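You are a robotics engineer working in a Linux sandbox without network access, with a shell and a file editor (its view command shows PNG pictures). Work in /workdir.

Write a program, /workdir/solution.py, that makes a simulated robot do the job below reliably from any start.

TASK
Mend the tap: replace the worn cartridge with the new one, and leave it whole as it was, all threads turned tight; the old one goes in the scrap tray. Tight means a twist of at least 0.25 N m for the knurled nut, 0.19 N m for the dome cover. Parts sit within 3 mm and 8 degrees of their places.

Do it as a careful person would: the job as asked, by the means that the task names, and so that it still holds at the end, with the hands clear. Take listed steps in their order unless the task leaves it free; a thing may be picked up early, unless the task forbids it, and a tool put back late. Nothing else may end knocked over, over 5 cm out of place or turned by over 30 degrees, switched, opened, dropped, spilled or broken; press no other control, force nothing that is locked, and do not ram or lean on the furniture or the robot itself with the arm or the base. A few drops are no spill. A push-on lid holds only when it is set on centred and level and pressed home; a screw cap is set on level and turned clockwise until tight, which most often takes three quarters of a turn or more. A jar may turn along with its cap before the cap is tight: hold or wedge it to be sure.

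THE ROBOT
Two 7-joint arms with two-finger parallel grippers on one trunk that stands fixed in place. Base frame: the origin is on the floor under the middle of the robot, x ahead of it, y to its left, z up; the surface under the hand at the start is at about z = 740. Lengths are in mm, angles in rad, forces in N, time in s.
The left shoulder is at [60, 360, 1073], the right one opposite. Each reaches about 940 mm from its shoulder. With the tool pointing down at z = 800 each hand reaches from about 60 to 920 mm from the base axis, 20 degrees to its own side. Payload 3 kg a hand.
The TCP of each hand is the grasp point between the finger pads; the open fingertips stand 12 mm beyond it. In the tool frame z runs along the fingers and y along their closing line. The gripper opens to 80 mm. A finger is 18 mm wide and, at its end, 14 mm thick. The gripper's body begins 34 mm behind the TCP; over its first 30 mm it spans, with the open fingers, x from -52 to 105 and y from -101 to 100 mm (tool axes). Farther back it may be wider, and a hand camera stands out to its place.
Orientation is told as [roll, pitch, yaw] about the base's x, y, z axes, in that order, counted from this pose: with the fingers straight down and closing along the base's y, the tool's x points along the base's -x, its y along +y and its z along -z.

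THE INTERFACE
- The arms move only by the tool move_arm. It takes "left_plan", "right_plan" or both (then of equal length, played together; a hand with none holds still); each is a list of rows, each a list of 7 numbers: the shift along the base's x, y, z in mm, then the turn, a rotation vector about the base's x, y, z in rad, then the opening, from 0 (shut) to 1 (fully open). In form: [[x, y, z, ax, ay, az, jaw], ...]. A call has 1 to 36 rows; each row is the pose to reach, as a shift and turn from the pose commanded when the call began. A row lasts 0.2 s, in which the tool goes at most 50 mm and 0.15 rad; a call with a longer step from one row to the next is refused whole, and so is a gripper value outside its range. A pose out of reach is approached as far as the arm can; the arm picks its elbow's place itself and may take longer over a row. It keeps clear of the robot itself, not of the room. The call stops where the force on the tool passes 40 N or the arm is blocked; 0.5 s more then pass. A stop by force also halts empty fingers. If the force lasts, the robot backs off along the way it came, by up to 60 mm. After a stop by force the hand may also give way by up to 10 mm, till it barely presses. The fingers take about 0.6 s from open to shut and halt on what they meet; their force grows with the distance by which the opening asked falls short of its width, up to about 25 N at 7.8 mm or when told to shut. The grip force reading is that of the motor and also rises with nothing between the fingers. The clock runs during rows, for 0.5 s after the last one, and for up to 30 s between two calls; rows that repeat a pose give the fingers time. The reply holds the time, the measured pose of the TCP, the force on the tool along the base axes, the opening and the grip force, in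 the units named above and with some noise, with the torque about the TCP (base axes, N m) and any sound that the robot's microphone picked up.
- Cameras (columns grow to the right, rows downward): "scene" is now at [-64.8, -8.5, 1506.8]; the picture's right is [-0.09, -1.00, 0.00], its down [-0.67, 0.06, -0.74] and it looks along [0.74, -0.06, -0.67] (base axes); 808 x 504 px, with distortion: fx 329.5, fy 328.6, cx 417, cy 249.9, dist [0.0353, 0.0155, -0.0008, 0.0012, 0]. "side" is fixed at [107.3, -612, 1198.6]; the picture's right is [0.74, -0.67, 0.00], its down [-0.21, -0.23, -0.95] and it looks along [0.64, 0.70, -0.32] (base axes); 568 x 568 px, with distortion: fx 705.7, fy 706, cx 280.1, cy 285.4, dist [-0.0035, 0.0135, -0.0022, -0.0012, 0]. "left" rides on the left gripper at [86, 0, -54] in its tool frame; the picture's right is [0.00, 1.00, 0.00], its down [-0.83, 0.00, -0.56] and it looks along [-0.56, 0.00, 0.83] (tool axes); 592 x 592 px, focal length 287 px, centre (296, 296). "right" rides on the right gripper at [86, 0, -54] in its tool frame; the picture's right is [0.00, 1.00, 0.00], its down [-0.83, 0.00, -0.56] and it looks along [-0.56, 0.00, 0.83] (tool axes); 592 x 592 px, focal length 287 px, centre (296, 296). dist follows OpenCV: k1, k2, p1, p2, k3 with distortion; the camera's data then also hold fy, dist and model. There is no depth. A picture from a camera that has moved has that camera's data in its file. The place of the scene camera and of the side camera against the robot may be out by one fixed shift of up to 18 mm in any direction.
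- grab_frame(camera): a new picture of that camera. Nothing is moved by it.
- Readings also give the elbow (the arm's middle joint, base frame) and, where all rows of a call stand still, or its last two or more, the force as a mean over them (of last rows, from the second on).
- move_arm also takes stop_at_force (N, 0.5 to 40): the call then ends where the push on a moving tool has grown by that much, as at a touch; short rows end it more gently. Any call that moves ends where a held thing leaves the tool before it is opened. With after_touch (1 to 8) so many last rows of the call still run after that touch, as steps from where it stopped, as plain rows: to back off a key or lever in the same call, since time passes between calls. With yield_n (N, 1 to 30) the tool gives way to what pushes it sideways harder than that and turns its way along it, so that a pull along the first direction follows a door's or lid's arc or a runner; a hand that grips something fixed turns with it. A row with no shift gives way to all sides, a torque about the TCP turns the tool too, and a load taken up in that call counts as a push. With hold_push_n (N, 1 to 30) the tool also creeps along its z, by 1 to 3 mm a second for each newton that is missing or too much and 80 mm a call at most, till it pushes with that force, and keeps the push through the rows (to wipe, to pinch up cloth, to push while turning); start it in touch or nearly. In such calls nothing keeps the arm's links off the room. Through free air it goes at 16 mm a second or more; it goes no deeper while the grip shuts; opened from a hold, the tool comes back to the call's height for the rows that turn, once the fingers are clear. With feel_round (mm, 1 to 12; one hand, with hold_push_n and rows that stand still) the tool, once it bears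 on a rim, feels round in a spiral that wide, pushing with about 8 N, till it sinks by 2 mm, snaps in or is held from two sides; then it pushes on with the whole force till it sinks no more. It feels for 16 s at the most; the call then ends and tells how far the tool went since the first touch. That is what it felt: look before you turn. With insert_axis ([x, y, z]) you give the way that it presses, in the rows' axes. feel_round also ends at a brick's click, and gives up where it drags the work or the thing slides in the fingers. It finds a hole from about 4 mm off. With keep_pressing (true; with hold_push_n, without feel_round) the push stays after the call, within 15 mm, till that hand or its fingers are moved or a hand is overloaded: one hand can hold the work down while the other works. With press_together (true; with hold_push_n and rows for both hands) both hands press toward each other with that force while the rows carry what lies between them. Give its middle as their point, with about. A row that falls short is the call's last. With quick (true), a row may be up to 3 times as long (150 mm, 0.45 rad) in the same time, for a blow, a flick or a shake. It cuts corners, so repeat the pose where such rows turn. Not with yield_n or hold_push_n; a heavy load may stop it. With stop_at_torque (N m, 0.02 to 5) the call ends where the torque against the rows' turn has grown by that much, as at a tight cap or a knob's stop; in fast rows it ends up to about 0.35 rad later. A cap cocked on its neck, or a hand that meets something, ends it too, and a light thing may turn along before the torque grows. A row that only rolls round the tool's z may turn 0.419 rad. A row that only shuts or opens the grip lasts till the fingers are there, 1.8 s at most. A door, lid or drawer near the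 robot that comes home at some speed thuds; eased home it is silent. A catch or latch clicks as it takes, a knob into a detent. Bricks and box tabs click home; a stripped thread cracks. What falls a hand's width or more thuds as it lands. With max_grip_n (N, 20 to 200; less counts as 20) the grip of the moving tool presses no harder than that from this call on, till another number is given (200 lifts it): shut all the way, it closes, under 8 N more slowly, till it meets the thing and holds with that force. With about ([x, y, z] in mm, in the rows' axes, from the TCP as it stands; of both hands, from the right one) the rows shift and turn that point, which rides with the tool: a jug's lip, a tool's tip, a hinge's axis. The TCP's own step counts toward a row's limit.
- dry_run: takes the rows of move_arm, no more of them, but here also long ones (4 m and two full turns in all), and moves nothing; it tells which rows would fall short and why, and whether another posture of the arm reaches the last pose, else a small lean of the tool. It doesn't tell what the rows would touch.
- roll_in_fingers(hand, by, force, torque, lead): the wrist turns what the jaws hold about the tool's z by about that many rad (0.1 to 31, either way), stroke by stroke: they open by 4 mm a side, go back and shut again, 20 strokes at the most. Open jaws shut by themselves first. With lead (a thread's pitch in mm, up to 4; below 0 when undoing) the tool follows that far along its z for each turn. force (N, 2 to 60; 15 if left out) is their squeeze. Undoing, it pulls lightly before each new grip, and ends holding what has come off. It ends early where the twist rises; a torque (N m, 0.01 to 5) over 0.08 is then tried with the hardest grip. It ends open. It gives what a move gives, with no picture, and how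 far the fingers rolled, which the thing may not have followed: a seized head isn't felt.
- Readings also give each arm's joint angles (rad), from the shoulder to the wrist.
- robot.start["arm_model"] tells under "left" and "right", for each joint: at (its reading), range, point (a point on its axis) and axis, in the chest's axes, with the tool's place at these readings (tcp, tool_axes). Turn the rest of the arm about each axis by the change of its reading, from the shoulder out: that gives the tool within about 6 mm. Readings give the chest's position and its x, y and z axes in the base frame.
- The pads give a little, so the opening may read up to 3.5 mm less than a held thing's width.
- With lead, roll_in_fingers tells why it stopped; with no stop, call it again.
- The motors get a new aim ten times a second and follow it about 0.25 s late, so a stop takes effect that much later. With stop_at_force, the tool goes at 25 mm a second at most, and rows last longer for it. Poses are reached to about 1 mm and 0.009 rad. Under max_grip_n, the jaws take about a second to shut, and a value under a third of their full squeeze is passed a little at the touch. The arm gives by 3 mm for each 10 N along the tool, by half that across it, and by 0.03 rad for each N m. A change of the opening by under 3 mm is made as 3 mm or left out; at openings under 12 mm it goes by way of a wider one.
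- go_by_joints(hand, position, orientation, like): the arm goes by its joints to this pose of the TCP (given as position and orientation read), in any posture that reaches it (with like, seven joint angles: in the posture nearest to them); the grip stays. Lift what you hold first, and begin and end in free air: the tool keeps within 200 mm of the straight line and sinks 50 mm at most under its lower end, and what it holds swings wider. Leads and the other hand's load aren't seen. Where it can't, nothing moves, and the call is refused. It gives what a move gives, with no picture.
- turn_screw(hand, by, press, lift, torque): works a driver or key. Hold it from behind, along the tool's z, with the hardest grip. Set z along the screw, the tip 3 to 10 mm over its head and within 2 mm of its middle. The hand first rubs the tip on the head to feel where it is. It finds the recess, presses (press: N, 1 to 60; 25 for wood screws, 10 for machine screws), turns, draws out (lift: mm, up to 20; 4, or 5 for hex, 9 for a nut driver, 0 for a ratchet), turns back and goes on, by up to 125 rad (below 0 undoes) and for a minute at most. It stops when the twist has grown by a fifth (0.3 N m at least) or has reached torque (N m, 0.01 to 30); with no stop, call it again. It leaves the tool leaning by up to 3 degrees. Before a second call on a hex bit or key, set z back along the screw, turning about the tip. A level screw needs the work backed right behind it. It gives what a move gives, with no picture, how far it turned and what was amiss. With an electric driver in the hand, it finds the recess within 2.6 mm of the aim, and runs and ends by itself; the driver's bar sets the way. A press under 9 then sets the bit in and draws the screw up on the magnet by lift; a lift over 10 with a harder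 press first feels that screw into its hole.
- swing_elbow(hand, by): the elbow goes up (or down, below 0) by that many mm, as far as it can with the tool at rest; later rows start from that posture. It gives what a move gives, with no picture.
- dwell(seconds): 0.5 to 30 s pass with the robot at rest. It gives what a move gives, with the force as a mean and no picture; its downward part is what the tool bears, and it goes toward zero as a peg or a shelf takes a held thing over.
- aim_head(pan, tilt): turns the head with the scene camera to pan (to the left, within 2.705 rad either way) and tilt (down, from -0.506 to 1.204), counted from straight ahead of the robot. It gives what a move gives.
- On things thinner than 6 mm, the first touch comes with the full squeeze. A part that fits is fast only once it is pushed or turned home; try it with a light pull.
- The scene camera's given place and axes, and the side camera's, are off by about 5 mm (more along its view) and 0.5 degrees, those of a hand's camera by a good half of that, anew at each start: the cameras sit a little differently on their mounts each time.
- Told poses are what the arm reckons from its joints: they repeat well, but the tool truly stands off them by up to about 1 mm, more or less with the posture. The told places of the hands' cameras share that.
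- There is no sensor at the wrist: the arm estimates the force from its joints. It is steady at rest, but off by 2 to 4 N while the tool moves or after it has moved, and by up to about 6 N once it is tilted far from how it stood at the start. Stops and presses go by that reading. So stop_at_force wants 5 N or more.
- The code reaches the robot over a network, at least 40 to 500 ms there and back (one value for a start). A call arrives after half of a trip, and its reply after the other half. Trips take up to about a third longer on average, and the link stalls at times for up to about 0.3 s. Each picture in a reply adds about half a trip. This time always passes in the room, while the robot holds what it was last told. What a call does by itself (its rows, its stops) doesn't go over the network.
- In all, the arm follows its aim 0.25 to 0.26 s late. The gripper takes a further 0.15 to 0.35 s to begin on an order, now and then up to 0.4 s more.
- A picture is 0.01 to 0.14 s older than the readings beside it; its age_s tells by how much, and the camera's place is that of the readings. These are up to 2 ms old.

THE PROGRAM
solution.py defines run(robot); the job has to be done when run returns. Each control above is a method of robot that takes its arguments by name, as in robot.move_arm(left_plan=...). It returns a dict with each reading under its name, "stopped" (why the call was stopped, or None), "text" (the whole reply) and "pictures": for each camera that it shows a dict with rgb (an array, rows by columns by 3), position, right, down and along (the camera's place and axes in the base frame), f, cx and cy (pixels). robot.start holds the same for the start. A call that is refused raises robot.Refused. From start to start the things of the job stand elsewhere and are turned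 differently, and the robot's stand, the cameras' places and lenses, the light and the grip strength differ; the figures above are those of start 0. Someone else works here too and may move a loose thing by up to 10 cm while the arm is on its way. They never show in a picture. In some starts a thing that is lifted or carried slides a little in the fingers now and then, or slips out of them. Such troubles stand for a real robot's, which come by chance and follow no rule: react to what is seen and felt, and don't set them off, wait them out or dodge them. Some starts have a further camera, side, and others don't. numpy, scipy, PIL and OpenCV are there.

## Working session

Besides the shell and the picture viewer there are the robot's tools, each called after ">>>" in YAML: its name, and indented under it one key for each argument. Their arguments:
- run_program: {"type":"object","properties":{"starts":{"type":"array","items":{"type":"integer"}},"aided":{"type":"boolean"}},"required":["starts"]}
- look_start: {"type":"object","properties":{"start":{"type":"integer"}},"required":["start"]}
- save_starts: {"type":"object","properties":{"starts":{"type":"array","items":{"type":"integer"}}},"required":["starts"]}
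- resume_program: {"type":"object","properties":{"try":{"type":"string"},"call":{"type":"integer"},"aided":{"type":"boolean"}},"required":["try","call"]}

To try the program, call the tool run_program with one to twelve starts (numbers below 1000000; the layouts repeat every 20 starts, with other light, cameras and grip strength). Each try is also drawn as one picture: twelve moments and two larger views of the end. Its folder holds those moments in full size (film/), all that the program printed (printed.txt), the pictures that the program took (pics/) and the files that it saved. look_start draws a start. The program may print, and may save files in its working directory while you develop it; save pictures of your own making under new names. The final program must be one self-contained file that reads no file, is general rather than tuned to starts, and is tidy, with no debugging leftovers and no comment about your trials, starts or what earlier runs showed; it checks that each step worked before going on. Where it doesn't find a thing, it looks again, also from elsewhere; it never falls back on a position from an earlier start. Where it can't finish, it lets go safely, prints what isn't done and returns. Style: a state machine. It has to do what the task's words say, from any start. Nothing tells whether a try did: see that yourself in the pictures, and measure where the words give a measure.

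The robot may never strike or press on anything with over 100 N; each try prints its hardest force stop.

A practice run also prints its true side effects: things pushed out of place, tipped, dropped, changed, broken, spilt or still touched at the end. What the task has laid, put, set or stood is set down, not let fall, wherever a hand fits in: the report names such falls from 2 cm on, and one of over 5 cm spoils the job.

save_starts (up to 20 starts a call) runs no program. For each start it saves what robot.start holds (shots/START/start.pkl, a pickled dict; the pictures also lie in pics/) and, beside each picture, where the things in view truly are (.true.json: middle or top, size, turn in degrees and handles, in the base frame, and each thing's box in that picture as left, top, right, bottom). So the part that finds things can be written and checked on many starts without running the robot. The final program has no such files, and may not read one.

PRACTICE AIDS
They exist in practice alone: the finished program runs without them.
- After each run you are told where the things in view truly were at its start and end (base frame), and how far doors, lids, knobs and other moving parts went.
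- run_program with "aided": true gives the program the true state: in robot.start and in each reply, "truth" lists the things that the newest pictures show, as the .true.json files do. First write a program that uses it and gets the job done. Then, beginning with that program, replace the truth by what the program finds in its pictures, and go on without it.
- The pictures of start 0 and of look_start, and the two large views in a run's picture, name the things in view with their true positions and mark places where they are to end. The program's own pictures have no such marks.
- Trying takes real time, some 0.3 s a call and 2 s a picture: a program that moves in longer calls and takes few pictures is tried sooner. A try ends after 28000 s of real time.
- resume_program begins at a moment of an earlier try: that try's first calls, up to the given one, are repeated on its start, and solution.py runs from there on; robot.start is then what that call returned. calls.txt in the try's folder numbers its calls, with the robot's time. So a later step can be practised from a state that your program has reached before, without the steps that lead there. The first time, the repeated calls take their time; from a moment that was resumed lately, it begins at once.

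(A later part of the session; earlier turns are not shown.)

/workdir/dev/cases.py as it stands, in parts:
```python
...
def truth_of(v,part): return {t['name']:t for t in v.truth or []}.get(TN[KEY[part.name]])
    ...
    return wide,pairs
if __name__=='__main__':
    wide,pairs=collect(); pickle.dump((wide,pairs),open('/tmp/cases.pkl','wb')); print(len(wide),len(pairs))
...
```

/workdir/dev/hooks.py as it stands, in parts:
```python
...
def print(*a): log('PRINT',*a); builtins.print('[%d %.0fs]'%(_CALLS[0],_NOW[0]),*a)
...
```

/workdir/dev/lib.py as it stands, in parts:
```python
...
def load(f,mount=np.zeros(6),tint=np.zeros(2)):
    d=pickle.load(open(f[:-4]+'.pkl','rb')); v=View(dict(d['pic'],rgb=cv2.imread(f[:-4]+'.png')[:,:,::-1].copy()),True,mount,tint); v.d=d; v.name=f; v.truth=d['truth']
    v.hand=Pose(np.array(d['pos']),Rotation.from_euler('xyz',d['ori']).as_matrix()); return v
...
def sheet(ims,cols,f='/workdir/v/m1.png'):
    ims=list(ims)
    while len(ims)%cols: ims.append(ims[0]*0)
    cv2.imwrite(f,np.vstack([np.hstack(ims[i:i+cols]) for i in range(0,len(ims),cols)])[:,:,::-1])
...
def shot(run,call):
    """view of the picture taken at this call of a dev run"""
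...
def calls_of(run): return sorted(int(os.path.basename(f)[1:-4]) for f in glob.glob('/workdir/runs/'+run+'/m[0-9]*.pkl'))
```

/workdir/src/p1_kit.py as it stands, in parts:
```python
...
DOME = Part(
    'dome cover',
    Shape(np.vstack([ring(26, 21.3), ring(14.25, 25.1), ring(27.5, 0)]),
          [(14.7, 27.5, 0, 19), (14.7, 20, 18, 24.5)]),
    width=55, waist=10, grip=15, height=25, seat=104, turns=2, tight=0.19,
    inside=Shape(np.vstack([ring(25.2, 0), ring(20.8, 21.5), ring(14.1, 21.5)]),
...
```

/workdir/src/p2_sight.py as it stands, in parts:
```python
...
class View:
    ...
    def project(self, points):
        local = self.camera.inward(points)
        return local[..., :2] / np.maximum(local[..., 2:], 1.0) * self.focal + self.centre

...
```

>>> run_program:
  starts: [14,17,18,6,8,12,16,2,4,7,9,10]
  aided: true

```text
start 14: the program ran to its end; ended at 752 s after 543 calls; force stops 0; side effects: none; picture: runs/027_start14/film.png
truly, at the start (base frame, mm): new cartridge middle [549.0, 69.0, 788.0], turned -43.0 degrees; dome cover middle [690.0, 245.0, 869.0], turned -90.0 degrees; mixer lever middle [651.0, 245.0, 902.0], turned -90.0 degrees; worn cartridge middle [689.0, 245.0, 866.0], turned -90.0 degrees; scrap top [670.0, -85.0, 756.0], turned -90.0 degrees; scrap tray middle [670.0, -85.0, 766.0], turned -90.0 degrees; old mixer tap middle [626.0, 245.0, 810.0], turned -90.0 degrees; tap kit board middle [620.0, 245.0, 746.0], turned -90.0 degrees; folded work shorts middle [652.0, -386.0, 764.0], turned -89.0 degrees; folded work shorts middle [634.0, -400.0, 748.0], turned -91.0 degrees; grey work shorts middle [899.0, -29.0, 773.0], its own corners (two of the hem, then the upper outer ends) [[853.0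, -19.0, 741.0], [862.0, -148.0, 741.0], [966.0, -147.0, 746.0], [992.0, 1.0, 742.0]], the middle of its top edge [919.0, -105.0, 741.0], 18% lying open
truly, at the end (base frame, mm): new cartridge middle [689.0, 246.0, 866.0], turned -90.0 degrees; dome cover middle [691.0, 246.0, 869.0], turned 21.0 degrees; mixer lever middle [651.0, 245.0, 902.0], turned -88.0 degrees; worn cartridge middle [664.0, -80.0, 792.0], turned -126.0 degrees; scrap top [670.0, -85.0, 756.0], turned -90.0 degrees; folded work shorts middle [652.0, -386.0, 764.0], turned -89.0 degrees; folded work shorts middle [634.0, -400.0, 748.0], turned -91.0 degrees
[75 116s] INJECT lever at [  0.    0.  192.1] tilt [0.0, 0.0]
[75 116s] PUT_DOWN: injected
[224 318s] INJECT knurled nut at [  0.    0.  149.6] tilt [0.0, 0.0]
[224 318s] TAKE_OFF: injected
[270 380s] INJECT worn cartridge at [  0.    0.  147.8] tilt [0.0, 0.0]
[270 380s] TAKE_OFF: injected
[406 567s] The knurled nut is tight at 0.40 N m.
[425 586s] INJECT dome cover at [  59.5 -178.7  137.9] tilt [0.0, 0.0]
[425 586s] SEAT: injected
[494 691s] The dome cover is tight at 0.34 N m.
[543 752s] The tap is mended.

start 17: the program ran to its end; ended at 2769 s after 1157 calls; force stops 0; side effects: mt worn was dropped, not set down; picture: runs/027_start17/film.png
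truly, at the start (base frame, mm): new cartridge middle [520.0, 21.0, 788.0], turned -136.0 degrees; dome cover middle [690.0, 245.0, 869.0], turned -90.0 degrees; mixer lever middle [651.0, 245.0, 902.0], turned -90.0 degrees; scrap top [658.0, 29.0, 756.0], turned 79.0 degrees; scrap tray middle [658.0, 29.0, 766.0], turned 79.0 degrees; old mixer tap middle [626.0, 245.0, 810.0], turned -90.0 degrees; tap kit board middle [620.0, 245.0, 746.0], turned -90.0 degrees; grey work shorts middle [899.0, -29.0, 773.0], its own corners (two of the hem, then the upper outer ends) [[853.0, -19.0, 741.0], [862.0, -148.0, 741.0], [966.0, -147.0, 746.0], [992.0, 1.0, 742.0]], the middle of its top edge [919.0, -105.0, 741.0], 18% lying open
truly, at the end (base frame, mm): new cartridge middle [520.0, 21.0, 788.0], turned -136.0 degrees; knurled nut middle [550.0, 505.0, 759.0], turned -164.0 degrees; dome cover middle [610.0, 425.0, 764.0], turned -54.0 degrees; mixer lever middle [521.0, 380.0, 769.0], turned 2.0 degrees; worn cartridge middle [522.0, 77.0, 768.0], turned -156.0 degrees; scrap top [658.0, 29.0, 756.0], turned 79.0 degrees; folded work shorts middle [652.0, -386.0, 764.0], turned -89.0 degrees; folded work shorts middle [634.0, -400.0, 748.0], turned -91.0 degrees
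[76 132s] INJECT lever at [ 158.3 -179.8  109.5] tilt [0.0, 0.0]
[76 132s] PUT_DOWN: injected
[138 227s] INJECT dome cover at [  80.1 -179.    45.7] tilt [0.0, 0.0]
[138 227s] PUT_DOWN: injected
[233 373s] INJECT worn cartridge at [  0.    0.  215.7] tilt [-0.21, 0.06]
[233 373s] PUT_DOWN: injected
[387 748s] CHECK_PLACE: the worn cartridge is not to be found
[541 1152s] CHECK_PLACE: the worn cartridge is not to be found
[680 1505s] CHECK_PLACE: the worn cartridge is not to be found
[845 1940s] CHECK_PLACE: the worn cartridge is not to be found
[998 2354s] CHECK_PLACE: the worn cartridge is not to be found
[1155 2755s] CHECK_PLACE: the worn cartridge is not to be found
[1157 2769s] Not done: the new cartridge is not fast in its place; the knurled nut is not fast in its place; the dome cover is not fast in its place; the lever is not fast in its place; the worn cartridge is not in the scrap tray.

start 18: the program ran to its end; ended at 1143 s after 660 calls; force stops 0; side effects: none; picture: runs/027_start18/film.png
truly, at the start (base frame, mm): new cartridge middle [688.0, -10.0, 788.0], turned 157.0 degrees; dome cover middle [690.0, 195.0, 869.0], turned -90.0 degrees; mixer lever middle [651.0, 195.0, 902.0], turned -90.0 degrees; worn cartridge middle [689.0, 195.0, 866.0], turned -90.0 degrees; scrap top [670.0, -135.0, 756.0], turned -90.0 degrees; old mixer tap middle [626.0, 195.0, 810.0], turned -90.0 degrees; tap kit board middle [620.0, 195.0, 746.0], turned -90.0 degrees; tap leaflet middle [897.0, 311.0, 873.0], turned -90.0 degrees; scrap tray middle [670.0, -135.0, 766.0], turned -90.0 degrees
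truly, at the end (base frame, mm): new cartridge middle [689.0, 195.0, 866.0], turned -90.0 degrees; dome cover middle [691.0, 195.0, 869.0], turned 146.0 degrees; mixer lever middle [651.0, 195.0, 902.0], turned -90.0 degrees; worn cartridge middle [654.0, -122.0, 792.0], turned -126.0 degrees; scrap top [670.0, -135.0, 756.0], turned -90.0 degrees; folded work shorts middle [652.0, -436.0, 764.0], turned -89.0 degrees; folded work shorts middle [634.0, -451.0, 748.0], turned -91.0 degrees
[136 218s] INJECT dome cover at [  0.    0.  150.8] tilt [0.0, 0.0]
[136 218s] TAKE_OFF: injected
[257 391s] INJECT worn cartridge at [  0.   0. 187.] tilt [0.0, 0.0]
[257 391s] PUT_DOWN: injected
[414 770s] CHECK_PLACE: the worn cartridge is not to be found
[550 993s] The knurled nut is tight at 0.51 N m.
[614 1085s] The dome cover is tight at 0.36 N m.
[660 1143s] The tap is mended.

start 6: the program ran to its end; ended at 698 s after 462 calls; force stops 0; side effects: none; picture: runs/027_start6/film.png
truly, at the start (base frame, mm): new cartridge middle [434.0, 36.0, 788.0], turned -102.0 degrees; dome cover middle [590.0, 245.0, 869.0], turned -90.0 degrees; mixer lever middle [551.0, 245.0, 902.0], turned -90.0 degrees; scrap top [570.0, 43.0, 756.0], turned -46.0 degrees; old mixer tap middle [526.0, 245.0, 810.0], turned -90.0 degrees; scrap tray middle [570.0, 43.0, 766.0], turned -46.0 degrees; tap kit board middle [520.0, 245.0, 746.0], turned -90.0 degrees
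truly, at the end (base frame, mm): new cartridge middle [590.0, 245.0, 866.0], turned -90.0 degrees; knurled nut middle [592.0, 245.0, 865.0], turned -79.0 degrees; dome cover middle [695.0, 264.0, 760.0], turned 179.0 degrees; mixer lever middle [541.0, 439.0, 769.0], turned 50.0 degrees; worn cartridge middle [569.0, 45.0, 792.0], turned -112.0 degrees; scrap top [570.0, 43.0, 756.0], turned -46.0 degrees; folded work shorts middle [552.0, -386.0, 764.0], turned -89.0 degrees; folded work shorts middle [534.0, -400.0, 748.0], turned -91.0 degrees; old mixer tap middle [527.0, 245.0, 810.0], turned -90.0 degrees; tap kit board middle [520.0, 245.0, 746.0], turned -90.0 degrees
[332 470s] The knurled nut is tight at 0.60 N m.
[355 495s] INJECT dome cover at [-42.2  -8.7 200. ] tilt [0.0, 0.0]
[355 495s] SEAT: injected
[370 529s] PICK_UP: the dome cover is no longer where it was
[391 583s] PICK_UP: the dome cover is no longer where it was
[415 636s] FASTEN: the fingers did not close on the dome cover
[424 648s] FASTEN: the fingers did not close on the dome cover
[433 659s] FASTEN: the fingers did not close on the dome cover
[442 671s] FASTEN: the fingers did not close on the dome cover
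[451 682s] FASTEN: the fingers did not close on the dome cover
[460 694s] FASTEN: the fingers did not close on the dome cover
[462 698s] Not done: the dome cover is not fast in its place; the lever is not fast in its place.

start 8: the program ran to its end; ended at 1034 s after 412 calls; force stops 0; side effects: none; picture: runs/027_start8/film.png
truly, at the start (base frame, mm): new cartridge middle [572.0, -47.0, 788.0], turned 48.0 degrees; dome cover middle [590.0, 145.0, 869.0], turned -90.0 degrees; mixer lever middle [551.0, 145.0, 902.0], turned -90.0 degrees; scrap top [570.0, -185.0, 756.0], turned -90.0 degrees; scrap tray middle [570.0, -185.0, 766.0], turned -90.0 degrees; grey work shorts middle [799.0, -129.0, 773.0], its own corners (two of the hem, then the upper outer ends) [[753.0, -119.0, 741.0], [762.0, -248.0, 741.0], [866.0, -247.0, 746.0], [892.0, -99.0, 742.0]], the middle of its top edge [819.0, -205.0, 741.0], 18% lying open; tap leaflet middle [844.0, 243.0, 873.0], turned -90.0 degrees; old mixer tap middle [526.0, 145.0, 810.0], turned -90.0 degrees
truly, at the end (base frame, mm): new cartridge middle [572.0, -47.0, 788.0], turned 48.0 degrees; knurled nut middle [591.0, 145.0, 865.0], turned -90.0 degrees; dome cover middle [719.0, 189.0, 752.0], turned 136.0 degrees; mixer lever middle [496.0, 342.0, 769.0], turned -59.0 degrees; worn cartridge middle [589.0, 145.0, 866.0], turned -90.0 degrees; scrap top [570.0, -185.0, 756.0], turned -90.0 degrees; folded work shorts middle [552.0, -486.0, 764.0], turned -89.0 degrees; folded work shorts middle [534.0, -500.0, 748.0], turned -91.0 degrees
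[137 214s] INJECT dome cover at [  51.7 -207.4  200. ] tilt [0.13, -0.42]
[137 214s] PUT_DOWN: injected
[175 330s] PICK_UP: there is no room for the hand at the dome cover
[266 619s] PICK_UP: there is no room for the hand at the dome cover
[299 712s] PICK_UP: there is no room for the hand at the dome cover
[321 766s] PICK_UP: there is no room for the hand at the dome cover
[338 799s] PICK_UP: the dome cover is no longer where it was
[411 1032s] PICK_UP: there is no room for the hand at the dome cover
[412 1034s] Not done: the new cartridge is not fast in its place; the knurled nut is not fast in its place; the dome cover is not fast in its place; the lever is not fast in its place; the worn cartridge is not in the scrap tray.

start 12: the program ran to its end; ended at 736 s after 509 calls; force stops 0; side effects: none; picture: runs/027_start12/film.png
truly, at the start (base frame, mm): new cartridge middle [483.0, 34.0, 788.0], turned 92.0 degrees; dome cover middle [640.0, 195.0, 869.0], turned -90.0 degrees; mixer lever middle [601.0, 195.0, 902.0], turned -90.0 degrees; scrap top [582.0, 0.0, 756.0], turned 90.0 degrees; scrap tray middle [582.0, 0.0, 766.0], turned 90.0 degrees; old mixer tap middle [576.0, 195.0, 810.0], turned -90.0 degrees; tap kit board middle [570.0, 195.0, 746.0], turned -90.0 degrees; grey work shorts middle [849.0, -79.0, 773.0], its own corners (two of the hem, then the upper outer ends) [[803.0, -69.0, 741.0], [812.0, -198.0, 741.0], [916.0, -198.0, 746.0], [942.0, -49.0, 742.0]], the middle of its top edge [869.0, -155.0, 741.0], 18% lying open; folded work shorts middle [602.0, -436.0, 764.0], turned -89.0 degrees
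truly, at the end (base frame, mm): new cartridge middle [641.0, 195.0, 866.0], turned -90.0 degrees; dome cover middle [642.0, 195.0, 869.0], turned 23.0 degrees; mixer lever middle [603.0, 196.0, 902.0], turned -91.0 degrees; worn cartridge middle [583.0, 1.0, 792.0], turned -132.0 degrees; scrap top [583.0, 0.0, 756.0], turned 90.0 degrees; folded work shorts middle [602.0, -436.0, 764.0], turned -89.0 degrees; folded work shorts middle [584.0, -451.0, 748.0], turned -91.0 degrees
[78 129s] INJECT lever at [ 121.5 -220.1   38.3] tilt [0.0, 0.0]
[78 129s] PUT_DOWN: injected
[210 328s] INJECT knurled nut at [ 141.1 -320.    97.6] tilt [0.0, 0.0]
[210 328s] PUT_DOWN: injected
[240 370s] INJECT worn cartridge at [ 58.3 194.9  83.6] tilt [0.0, 0.0]
[240 370s] PUT_DOWN: injected
[404 594s] The knurled nut is tight at 0.48 N m.
[467 684s] The dome cover is tight at 0.35 N m.
[509 736s] The tap is mended.

start 16: the program ran to its end; ended at 1033 s after 581 calls; force stops 0; side effects: none; picture: runs/027_start16/film.png
truly, at the start (base frame, mm): new cartridge middle [419.0, -59.0, 788.0], turned 125.0 degrees; dome cover middle [540.0, 95.0, 869.0], turned -90.0 degrees; mixer lever middle [501.0, 95.0, 902.0], turned -90.0 degrees; scrap top [440.0, -185.0, 756.0], turned -87.0 degrees; grey work shorts middle [749.0, -179.0, 773.0], its own corners (two of the hem, then the upper outer ends) [[703.0, -169.0, 741.0], [712.0, -298.0, 741.0], [816.0, -298.0, 746.0], [842.0, -149.0, 742.0]], the middle of its top edge [769.0, -255.0, 741.0], 18% lying open; scrap tray middle [440.0, -185.0, 766.0], turned -87.0 degrees; old mixer tap middle [476.0, 95.0, 810.0], turned -90.0 degrees; tap leaflet middle [799.0, 171.0, 873.0], turned -75.0 degrees
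truly, at the end (base frame, mm): new cartridge middle [541.0, 95.0, 866.0], turned -89.0 degrees; dome cover middle [542.0, 95.0, 869.0], turned 2.0 degrees; mixer lever middle [503.0, 95.0, 902.0], turned -89.0 degrees; worn cartridge middle [441.0, -183.0, 792.0], turned -129.0 degrees; scrap top [441.0, -185.0, 756.0], turned -87.0 degrees; folded work shorts middle [502.0, -536.0, 764.0], turned -89.0 degrees; folded work shorts middle [484.0, -551.0, 748.0], turned -91.0 degrees
[207 375s] INJECT knurled nut at [  0.    0.  184.1] tilt [0.0, 0.0]
[207 375s] PUT_DOWN: injected
[256 457s] INJECT worn cartridge at [  0.    0.  212.8] tilt [0.0, 0.0]
[256 457s] PUT_DOWN: injected
[409 710s] The knurled nut is tight at 0.56 N m.
[477 825s] The dome cover is tight at 0.63 N m.
[497 855s] INJECT lever at [ 53.7  11.4 200. ] tilt [0.0, 0.0]
[497 855s] SEAT: injected
[581 1033s] The tap is mended.

start 2: the program ran to its end; ended at 2168 s after 981 calls; force stops 0; side effects: none; picture: runs/027_start2/film.png
truly, at the start (base frame, mm): new cartridge middle [510.0, -59.0, 788.0], turned 30.0 degrees; dome cover middle [640.0, 145.0, 869.0], turned -90.0 degrees; mixer lever middle [601.0, 145.0, 902.0], turned -90.0 degrees; scrap top [620.0, -185.0, 756.0], turned -90.0 degrees; scrap tray middle [620.0, -185.0, 766.0], turned -90.0 degrees; grey work shorts middle [849.0, -129.0, 773.0], its own corners (two of the hem, then the upper outer ends) [[803.0, -119.0, 741.0], [812.0, -248.0, 741.0], [916.0, -247.0, 746.0], [942.0, -99.0, 742.0]], the middle of its top edge [869.0, -205.0, 741.0], 18% lying open; old mixer tap middle [576.0, 145.0, 810.0], turned -90.0 degrees; folded work shorts middle [602.0, -486.0, 764.0], turned -89.0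 degrees; tap kit board middle [570.0, 145.0, 746.0], turned -90.0 degrees
truly, at the end (base frame, mm): new cartridge middle [640.0, 145.0, 866.0], turned -91.0 degrees; knurled nut middle [641.0, 145.0, 865.0], turned -78.0 degrees; dome cover middle [758.0, 179.0, 765.0], turned 178.0 degrees; mixer lever middle [551.0, 341.0, 769.0], turned 50.0 degrees; worn cartridge middle [605.0, -171.0, 792.0], turned -92.0 degrees; scrap top [620.0, -185.0, 756.0], turned -90.0 degrees; folded work shorts middle [602.0, -486.0, 764.0], turned -89.0 degrees; folded work shorts middle [584.0, -500.0, 748.0], turned -91.0 degrees
[270 390s] INJECT new cartridge at [ 88.6  75.1 217.5] tilt [-0.45, -0.18]
[270 390s] SEAT: injected
[310 463s] PUT_DOWN: something is in the way under the new cartridge
[428 635s] The knurled nut is tight at 0.52 N m.
[448 658s] INJECT dome cover at [-59.6 -35.5 200. ] tilt [0.0, 0.0]
[448 658s] SEAT: injected
[491 772s] PICK_UP: the dome cover is no longer where it was
[647 1180s] CHECK_PLACE: the dome cover is not to be found
[711 1360s] PICK_UP: there is no room for the hand at the dome cover
[830 1740s] CHECK_PLACE: the dome cover is not to be found
[919 2034s] PICK_UP: the dome cover is no longer where it was
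[959 2123s] PICK_UP: the dome cover is no longer where it was
[970 2144s] PICK_UP: there is no room for the hand at the dome cover
[979 2163s] PICK_UP: there is no room for the hand at the dome cover
[981 2168s] Not done: the dome cover is not fast in its place; the lever is not fast in its place.

start 4: the program ran to its end; ended at 787 s after 547 calls; force stops 0; side effects: none; picture: runs/027_start4/film.png
truly, at the start (base frame, mm): new cartridge middle [604.0, -46.0, 788.0], turned 177.0 degrees; dome cover middle [590.0, 95.0, 869.0], turned -90.0 degrees; mixer lever middle [551.0, 95.0, 902.0], turned -90.0 degrees; scrap top [570.0, -235.0, 756.0], turned -90.0 degrees; old mixer tap middle [526.0, 95.0, 810.0], turned -90.0 degrees; tap kit board middle [520.0, 95.0, 746.0], turned -90.0 degrees; scrap tray middle [570.0, -235.0, 766.0], turned -90.0 degrees; tap leaflet middle [800.0, 214.0, 873.0], turned -90.0 degrees
truly, at the end (base frame, mm): new cartridge middle [588.0, 100.0, 866.0], turned -88.0 degrees; dome cover middle [589.0, 99.0, 869.0], turned 162.0 degrees; mixer lever middle [550.0, 99.0, 902.0], turned -89.0 degrees; worn cartridge middle [566.0, -236.0, 792.0], turned -129.0 degrees; scrap top [570.0, -235.0, 756.0], turned -90.0 degrees; folded work shorts middle [552.0, -536.0, 764.0], turned -89.0 degrees; folded work shorts middle [534.0, -551.0, 748.0], turned -91.0 degrees
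[139 217s] INJECT dome cover at [  0.    0.  166.3] tilt [0.0, 0.0]
[139 217s] TAKE_OFF: injected
[235 350s] INJECT knurled nut at [  0.   0. 180.] tilt [0.0, 0.0]
[235 350s] PUT_DOWN: injected
[296 438s] INJECT worn cartridge at [  0.    0.  159.1] tilt [0.0, 0.0]
[296 438s] TAKE_OFF: injected
[436 636s] The knurled nut is tight at 0.40 N m.
[500 729s] The dome cover is tight at 0.31 N m.
[547 787s] The tap is mended.

start 7: the program ran to its end; ended at 843 s after 524 calls; force stops 0; side effects: mt worn was dropped, not set down; picture: runs/027_start7/film.png
truly, at the start (base frame, mm): new cartridge middle [504.0, 5.0, 788.0], turned 45.0 degrees; dome cover middle [640.0, 195.0, 869.0], turned -90.0 degrees; mixer lever middle [601.0, 195.0, 902.0], turned -90.0 degrees; scrap top [620.0, -135.0, 756.0], turned -90.0 degrees; old mixer tap middle [576.0, 195.0, 810.0], turned -90.0 degrees; tap kit board middle [570.0, 195.0, 746.0], turned -90.0 degrees; scrap tray middle [620.0, -135.0, 766.0], turned -90.0 degrees; tap leaflet middle [881.0, 287.0, 873.0], turned -93.0 degrees
truly, at the end (base frame, mm): new cartridge middle [641.0, 195.0, 866.0], turned -90.0 degrees; dome cover middle [642.0, 195.0, 869.0], turned 84.0 degrees; mixer lever middle [603.0, 196.0, 902.0], turned -91.0 degrees; worn cartridge middle [620.0, -134.0, 792.0], turned -131.0 degrees; scrap top [621.0, -135.0, 756.0], turned -90.0 degrees; folded work shorts middle [602.0, -436.0, 764.0], turned -89.0 degrees; folded work shorts middle [584.0, -450.0, 748.0], turned -91.0 degrees
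[76 134s] INJECT lever at [  0.    0.  191.7] tilt [0.0, 0.0]
[76 134s] PUT_DOWN: injected
[160 271s] INJECT dome cover at [  33.3 -146.2  200. ] tilt [0.12, 0.11]
[160 271s] PUT_DOWN: injected
[265 443s] INJECT worn cartridge at [ 20.1 331.  136.8] tilt [0.0, 0.0]
[265 443s] PUT_DOWN: injected
[319 526s] INJECT knurled nut at [  39.7 -261.4   87.7] tilt [0.0, 0.0]
[319 526s] SEAT: injected
[401 664s] The knurled nut is tight at 0.50 N m.
[465 766s] The dome cover is tight at 0.28 N m.
[478 783s] PICK_UP: the lever is no longer where it was
[524 843s] The tap is mended.

start 9: the program ran to its end; ended at 962 s after 593 calls; force stops 0; side effects: mt worn was dropped, not set down; picture: runs/027_start9/film.png
truly, at the start (base frame, mm): new cartridge middle [688.0, -99.0, 788.0], turned -125.0 degrees; dome cover middle [690.0, 95.0, 869.0], turned -90.0 degrees; mixer lever middle [651.0, 95.0, 902.0], turned -90.0 degrees; scrap top [670.0, -235.0, 756.0], turned -90.0 degrees; scrap tray middle [670.0, -235.0, 766.0], turned -90.0 degrees; old mixer tap middle [626.0, 95.0, 810.0], turned -90.0 degrees; tap kit board middle [620.0, 95.0, 746.0], turned -90.0 degrees; grey work shorts middle [899.0, -179.0, 773.0], its own corners (two of the hem, then the upper outer ends) [[853.0, -169.0, 741.0], [862.0, -298.0, 741.0], [966.0, -298.0, 746.0], [992.0, -149.0, 742.0]], the middle of its top edge [919.0, -255.0, 741.0], 18% lying open; folded work shorts middle [652.0, -536.0, 764.0], turned -89.0 degrees
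truly, at the end (base frame, mm): new cartridge middle [690.0, 94.0, 866.0], turned -91.0 degrees; dome cover middle [692.0, 94.0, 869.0], turned 159.0 degrees; mixer lever middle [652.0, 94.0, 902.0], turned -90.0 degrees; worn cartridge middle [670.0, -237.0, 792.0], turned -126.0 degrees; scrap top [670.0, -235.0, 756.0], turned -90.0 degrees; folded work shorts middle [652.0, -536.0, 764.0], turned -89.0 degrees; folded work shorts middle [634.0, -551.0, 748.0], turned -91.0 degrees
[82 142s] INJECT lever at [ 83.8 -92.9 200. ] tilt [0.31, 0.31]
[82 142s] PUT_DOWN: injected
[202 353s] INJECT dome cover at [  0.   0. 145.] tilt [0.0, 0.0]
[202 353s] TAKE_OFF: injected
[301 500s] INJECT knurled nut at [  20.2 -174.9  200. ] tilt [-0.27, 0.11]
[301 500s] PUT_DOWN: injected
[372 622s] INJECT worn cartridge at [ 19.1 330.  168.9] tilt [0.0, 0.0]
[372 622s] PUT_DOWN: injected
[484 806s] The knurled nut is tight at 0.43 N m.
[548 902s] The dome cover is tight at 0.33 N m.
[593 962s] The tap is mended.

start 10: the program ran to its end; ended at 836 s after 498 calls; force stops 0; side effects: none; picture: runs/027_start10/film.png
truly, at the start (base frame, mm): new cartridge middle [528.0, 85.0, 788.0], turned -132.0 degrees; dome cover middle [640.0, 245.0, 869.0], turned -90.0 degrees; mixer lever middle [601.0, 245.0, 902.0], turned -90.0 degrees; scrap top [620.0, -85.0, 756.0], turned -90.0 degrees; scrap tray middle [620.0, -85.0, 766.0], turned -90.0 degrees; old mixer tap middle [576.0, 245.0, 810.0], turned -90.0 degrees; tap kit board middle [570.0, 245.0, 746.0], turned -90.0 degrees
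truly, at the end (base frame, mm): new cartridge middle [642.0, 245.0, 866.0], turned -90.0 degrees; dome cover middle [643.0, 245.0, 869.0], turned 153.0 degrees; mixer lever middle [604.0, 245.0, 902.0], turned -91.0 degrees; worn cartridge middle [621.0, -83.0, 792.0], turned -125.0 degrees; scrap top [621.0, -85.0, 756.0], turned -90.0 degrees; folded work shorts middle [602.0, -386.0, 764.0], turned -89.0 degrees; folded work shorts middle [584.0, -400.0, 748.0], turned -91.0 degrees
[123 220s] INJECT dome cover at [  0.    0.  166.7] tilt [0.0, 0.0]
[123 220s] TAKE_OFF: injected
[219 382s] INJECT knurled nut at [  0.    0.  194.5] tilt [0.0, 0.0]
[219 382s] PUT_DOWN: injected
[392 666s] The knurled nut is tight at 0.41 N m.
[454 770s] The dome cover is tight at 0.61 N m.
[498 836s] The tap is mended.
```

```bash
cd /workdir && for s in 6 8 2 17 18; do echo "== $s"; grep "ASKEW\|LEADS\|SEATED\|PRINT\|STANCE\|TRUTH MOVED\|LOCATE" runs/027_start$s/log.txt | awk -v s=$s '(s==6&&$1>355&&$1<416)||(s==8&&$1>137&&$1<300)||(s==2&&$1>448&&$1<540)||(s==17&&$1>233&&$1<300)||(s==18&&$1>257&&$1<290)' | sed 's/np.float64//g; s/cartridge//' | cut -c1-5,13-170 | awk '$2!="ASKEW" || $3>0.4' | head -24; done
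```

```text
== 6
 362 SEATED dome cover None (truth (array([695., 264., 738.]), 159))
 362 ASKEW 0.51 1.00 dome cover tilt 22 mid [593.9 242.1 875.4] | truth [695.0, 264.0, 760.0] 159
 362 LOCATE dome cover [596.3 237.9 863.8] yaw 119.7 tilt 22.4 ERR [-98.7 -26.1 125.8] 30.7 truetilt 159
 366 STANCE (array([593.5, 242.9, 877.7]), (-1.05), (-0.39), (-0.0))
 370 PRINT PICK_UP: the dome cover is no longer where it was
 377 SEATED dome cover None (truth (array([695., 264., 738.]), 159))
 377 ASKEW 0.53 1.00 dome cover tilt 4 mid [593.5 244.2 868.3] | truth [695.0, 264.0, 760.0] 159
 383 ASKEW 0.53 1.00 dome cover tilt 25 mid [594.4 240.7 875.4] | truth [695.0, 264.0, 760.0] 159
 383 LOCATE dome cover [596.7 236.1 864.1] yaw 121.7 tilt 24.5 ERR [-98.3 -27.9 126.1] 32.7 truetilt 159
 387 STANCE (array([594. , 241.7, 880.2]), (-1.71), (-0.36), (0.24))
 391 PRINT PICK_UP: the dome cover is no longer where it was
 398 SEATED dome cover None (truth (array([695., 264., 738.]), 159))
 398 ASKEW 0.46 1.00 dome cover tilt 16 mid [593.3 243.2 869.6] | truth [695.0, 264.0, 760.0] 159
 404 ASKEW 0.53 1.00 dome cover tilt 3 mid [593.5 243.8 868.7] | truth [695.0, 264.0, 760.0] 159
 407 LOCATE dome cover [592.8 243.8 856.2] yaw -2.6 tilt 3.3 ERR [-102.2  -20.2  118.2] -91.6 truetilt 159
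 415 PRINT FASTEN: the fingers did not close on the dome cover
== 8
 140 TRUTH MOVED mixer lever [504.0, 336.0, 769.0] -42.0 -> [496.0, 342.0, 769.0] -59.0 0
 146 LEADS [(54, 720, 189), (49, 701, 220), (43, 528, 238), (37, 612, 227)] | truth [719.0, 189.0, 752.0]
 149 LEADS [(41, 700, 195), (34, 708, 135), (33, 513, 97), (30, 574, 215)] | truth [719.0, 189.0, 752.0]
 157 ASKEW 0.44 1.00 dome cover tilt 104 mid [599.3 218.6 805.4] | truth [719.0, 189.0, 752.0] 180
 166 LEADS [(91, 718, 191), (71, 599, 222), (48, 774, 109), (41, 765, 145)] | truth [719.0, 189.0, 752.0]
 172 ASKEW 0.48 1.00 dome cover tilt 94 mid [516.8 183.1 821.7] | truth [719.0, 189.0, 752.0] 180
 172 LOCATE dome cover [504.4 183.7 822.7] yaw -151.0 tilt 94.4 ERR [-214.6   -5.3   82.7] 163.0 truetilt 180
 175 STANCE None
 175 PRINT PICK_UP: there is no room for the hand at the dome cover
 181 ASKEW 0.46 1.00 dome cover tilt 96 mid [512.9 190.5 839. ] | truth [719.0, 189.0, 752.0] 180
 184 LEADS [(40, 506, 203), (38, 668, 104), (36, 612, 206), (32, 522, 120)] | truth [719.0, 189.0, 752.0]
 199 LEADS [(48, 524, 160), (41, 581, 218), (38, 700, 194), (37, 520, 217)] | truth [719.0, 189.0, 752.0]
 217 LEADS [(38, 464, 205), (33, 575, 75), (32, 521, 191), (23, 528, 118)] | truth [719.0, 189.0, 752.0]
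 232 LEADS [(34, 523, 227), (34, 516, 167), (33, 529, 263), (20, 556, 263)] | truth [719.0, 189.0, 752.0]
 248 LEADS [(79, 719, 190), (69, 760, 137), (64, 599, 227), (38, 789, 428)] | truth [719.0, 189.0, 752.0]
 254 ASKEW 0.41 1.00 dome cover tilt 109 mid [628.1 217.8 798.6] | truth [719.0, 189.0, 752.0] 180
 257 LEADS [(38, 549, 11), (34, 511, 117), (32, 529, 62), (29, 526, 23)] | truth [719.0, 189.0, 752.0]
 263 ASKEW 0.49 1.00 dome cover tilt 85 mid [551.7   4.5 790.6] | truth [719.0, 189.0, 752.0] 180
 263 LOCATE dome cover [539.2   4.  789.6] yaw 10.2 tilt 85.4 ERR [-179.8 -185.    49.6] -35.8 truetilt 180
 266 STANCE None
 266 PRINT PICK_UP: there is no room for the hand at the dome cover
 275 LEADS [(68, 562, 2), (54, 530, 123), (44, 719, 189), (43, 578, 62)] | truth [719.0, 189.0, 752.0]
 281 ASKEW 0.44 1.00 dome cover tilt 116 mid [570.    0.5 778.7] | truth [719.0, 189.0, 752.0] 180
 290 LEADS [(42, 530, 132), (35, 561, 4), (34, 688, 132), (34, 600, 64)] | truth [719.0, 189.0, 752.0]
== 2
 455 SEATED dome cover None (truth (array([758., 179., 736.]), 136))
 455 ASKEW 0.51 1.00 dome cover tilt 5 mid [642.3 144.2 866.6] | truth [758.0, 179.0, 765.0] 136
 466 LEADS [(74, 759, 178), (43, 849, 57), (35, 525, 159), (33, 640, 230)] | truth [758.0, 179.0, 765.0]
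 469 LEADS [(60, 593, 164), (39, 645, 230), (36, 760, 179), (34, 674, 229)] | truth [758.0, 179.0, 765.0]
 482 ASKEW 0.51 1.00 dome cover tilt 86 mid [646.4 235.1 821.2] | truth [758.0, 179.0, 765.0] 136
 482 LOCATE dome cover [646.2 247.6 820.3] yaw -86.6 tilt 85.8 ERR [-111.8   68.6   84.3] -174.6 truetilt 136
 486 STANCE (array([646.3, 244.2, 822.3]), (1.58), (0.79), (0.0))
 491 PRINT PICK_UP: the dome cover is no longer where it was
 506 ASKEW 0.43 1.00 dome cover tilt 84 mid [640.3 221.9 807.4] | truth [758.0, 179.0, 765.0] 136
 509 LEADS [(76, 759, 178), (57, 781, 121), (43, 649, 176), (37, 784, 353)] | truth [758.0, 179.0, 765.0]
 512 LEADS [(68, 759, 178), (64, 648, 225), (59, 588, 162), (44, 783, 121)] | truth [758.0, 179.0, 765.0]
 528 ASKEW 0.45 1.00 dome cover tilt 105 mid [649.5 216.7 791.2] | truth [758.0, 179.0, 765.0] 136
 531 LEADS [(70, 758, 178), (40, 733, 126), (35, 715, 146), (33, 631, 221)] | truth [758.0, 179.0, 765.0]
== 17
 239 SEATED worn  None (truth (array([522.6,  75.6, 743. ]), 90))
 248 LEADS [(20, 705, 114), (18, 844, 146), (14, 629, 275), (13, 671, 128)] | truth [522.0, 77.0, 768.0]
 261 LEADS [(27, 595, 241), (25, 684, 375), (13, 584, 265), (10, 738, 373)] | truth [522.0, 77.0, 768.0]
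 282 LEADS [(37, 525, 69), (18, 647, 125), (14, 558, 305), (11, 688, 119)] | truth [522.0, 77.0, 768.0]
 288 ASKEW 0.41 0.98 worn  tilt 96 mid [524.   77.4 761. ] | truth [522.0, 77.0, 768.0] 90
 297 LEADS [(24, 625, 374), (12, 662, 379), (11, 855, 429), (10, 704, 558)] | truth [522.0, 77.0, 768.0]
== 18
 264 SEATED worn  None (truth (array([689.4, 191.4, 855. ]), 9))
 264 ASKEW 0.46 0.89 worn  tilt 4 mid [688.4 190.9 893.7] | truth [688.0, 192.0, 893.0] 9
 273 LEADS [(34, 859, 149), (24, 590, 237), (16, 654, 64), (11, 625, 65)] | truth [688.0, 192.0, 893.0]
 285 LEADS [(25, 585, 220), (18, 809, 489)] | truth [688.0, 192.0, 893.0]
```

```bash
cd /workdir && cat > /tmp/t1.py <<'E'
exec(open('/workdir/dev/cases.py').read().split("if __name__")[0])
ims=[]
for run,c in (('027_start6',359),('027_start8',166),('027_start2',466),('027_start2',509),('027_start17',285),('027_start17',288),('027_start18',261),('027_start18',264)):
    cs=calls_of(run); c=min(cs,key=lambda x:abs(x-c)); v=shot(run,c); u=v.project(np.array(truth_of(v,v.part)['centre'])).round().astype(int); h=130 if v.part is DOME else 87
    im=cv2.copyMakeBorder(v.rgb,h,h,h,h,0)[u[1]:u[1]+2*h,u[0]:u[0]+2*h]; im=cv2.resize(im,(390,390),interpolation=cv2.INTER_CUBIC); cv2.putText(im,'%s %d'%(run[4:],c),(3,14),0,0.5,(255,255,0),1); ims.append(im)
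sheet(ims,4)
E
python /tmp/t1.py; python - <<'E'
import json,glob
for s in (0,2,8,16):
    for t in json.load(open(glob.glob('/workdir/shots/%d/pics/*scene*.true.json'%s)[0])) if 0 else []: pass
import pickle
m=pickle.load(open('/workdir/runs/027_start2/m466.pkl','rb'))
for t in m['truth']:
    if 'leaflet' in t['name'] or 'board' in t['name']: print(t)
E
```

```text
{'name': 'tap leaflet', 'centre': [863.0, 231.0, 873.0], 'size': [420.0, 193.0, 265.0], 'yaw': -89.0, 'tilt': 0, 'foot_top_z': [740.0, 1005.0]}
{'name': 'tap kit board', 'centre': [570.0, 145.0, 746.0], 'size': [880.0, 320.0, 12.0], 'yaw': -90.0, 'tilt': 0, 'foot_top_z': [740.0, 752.0]}
```

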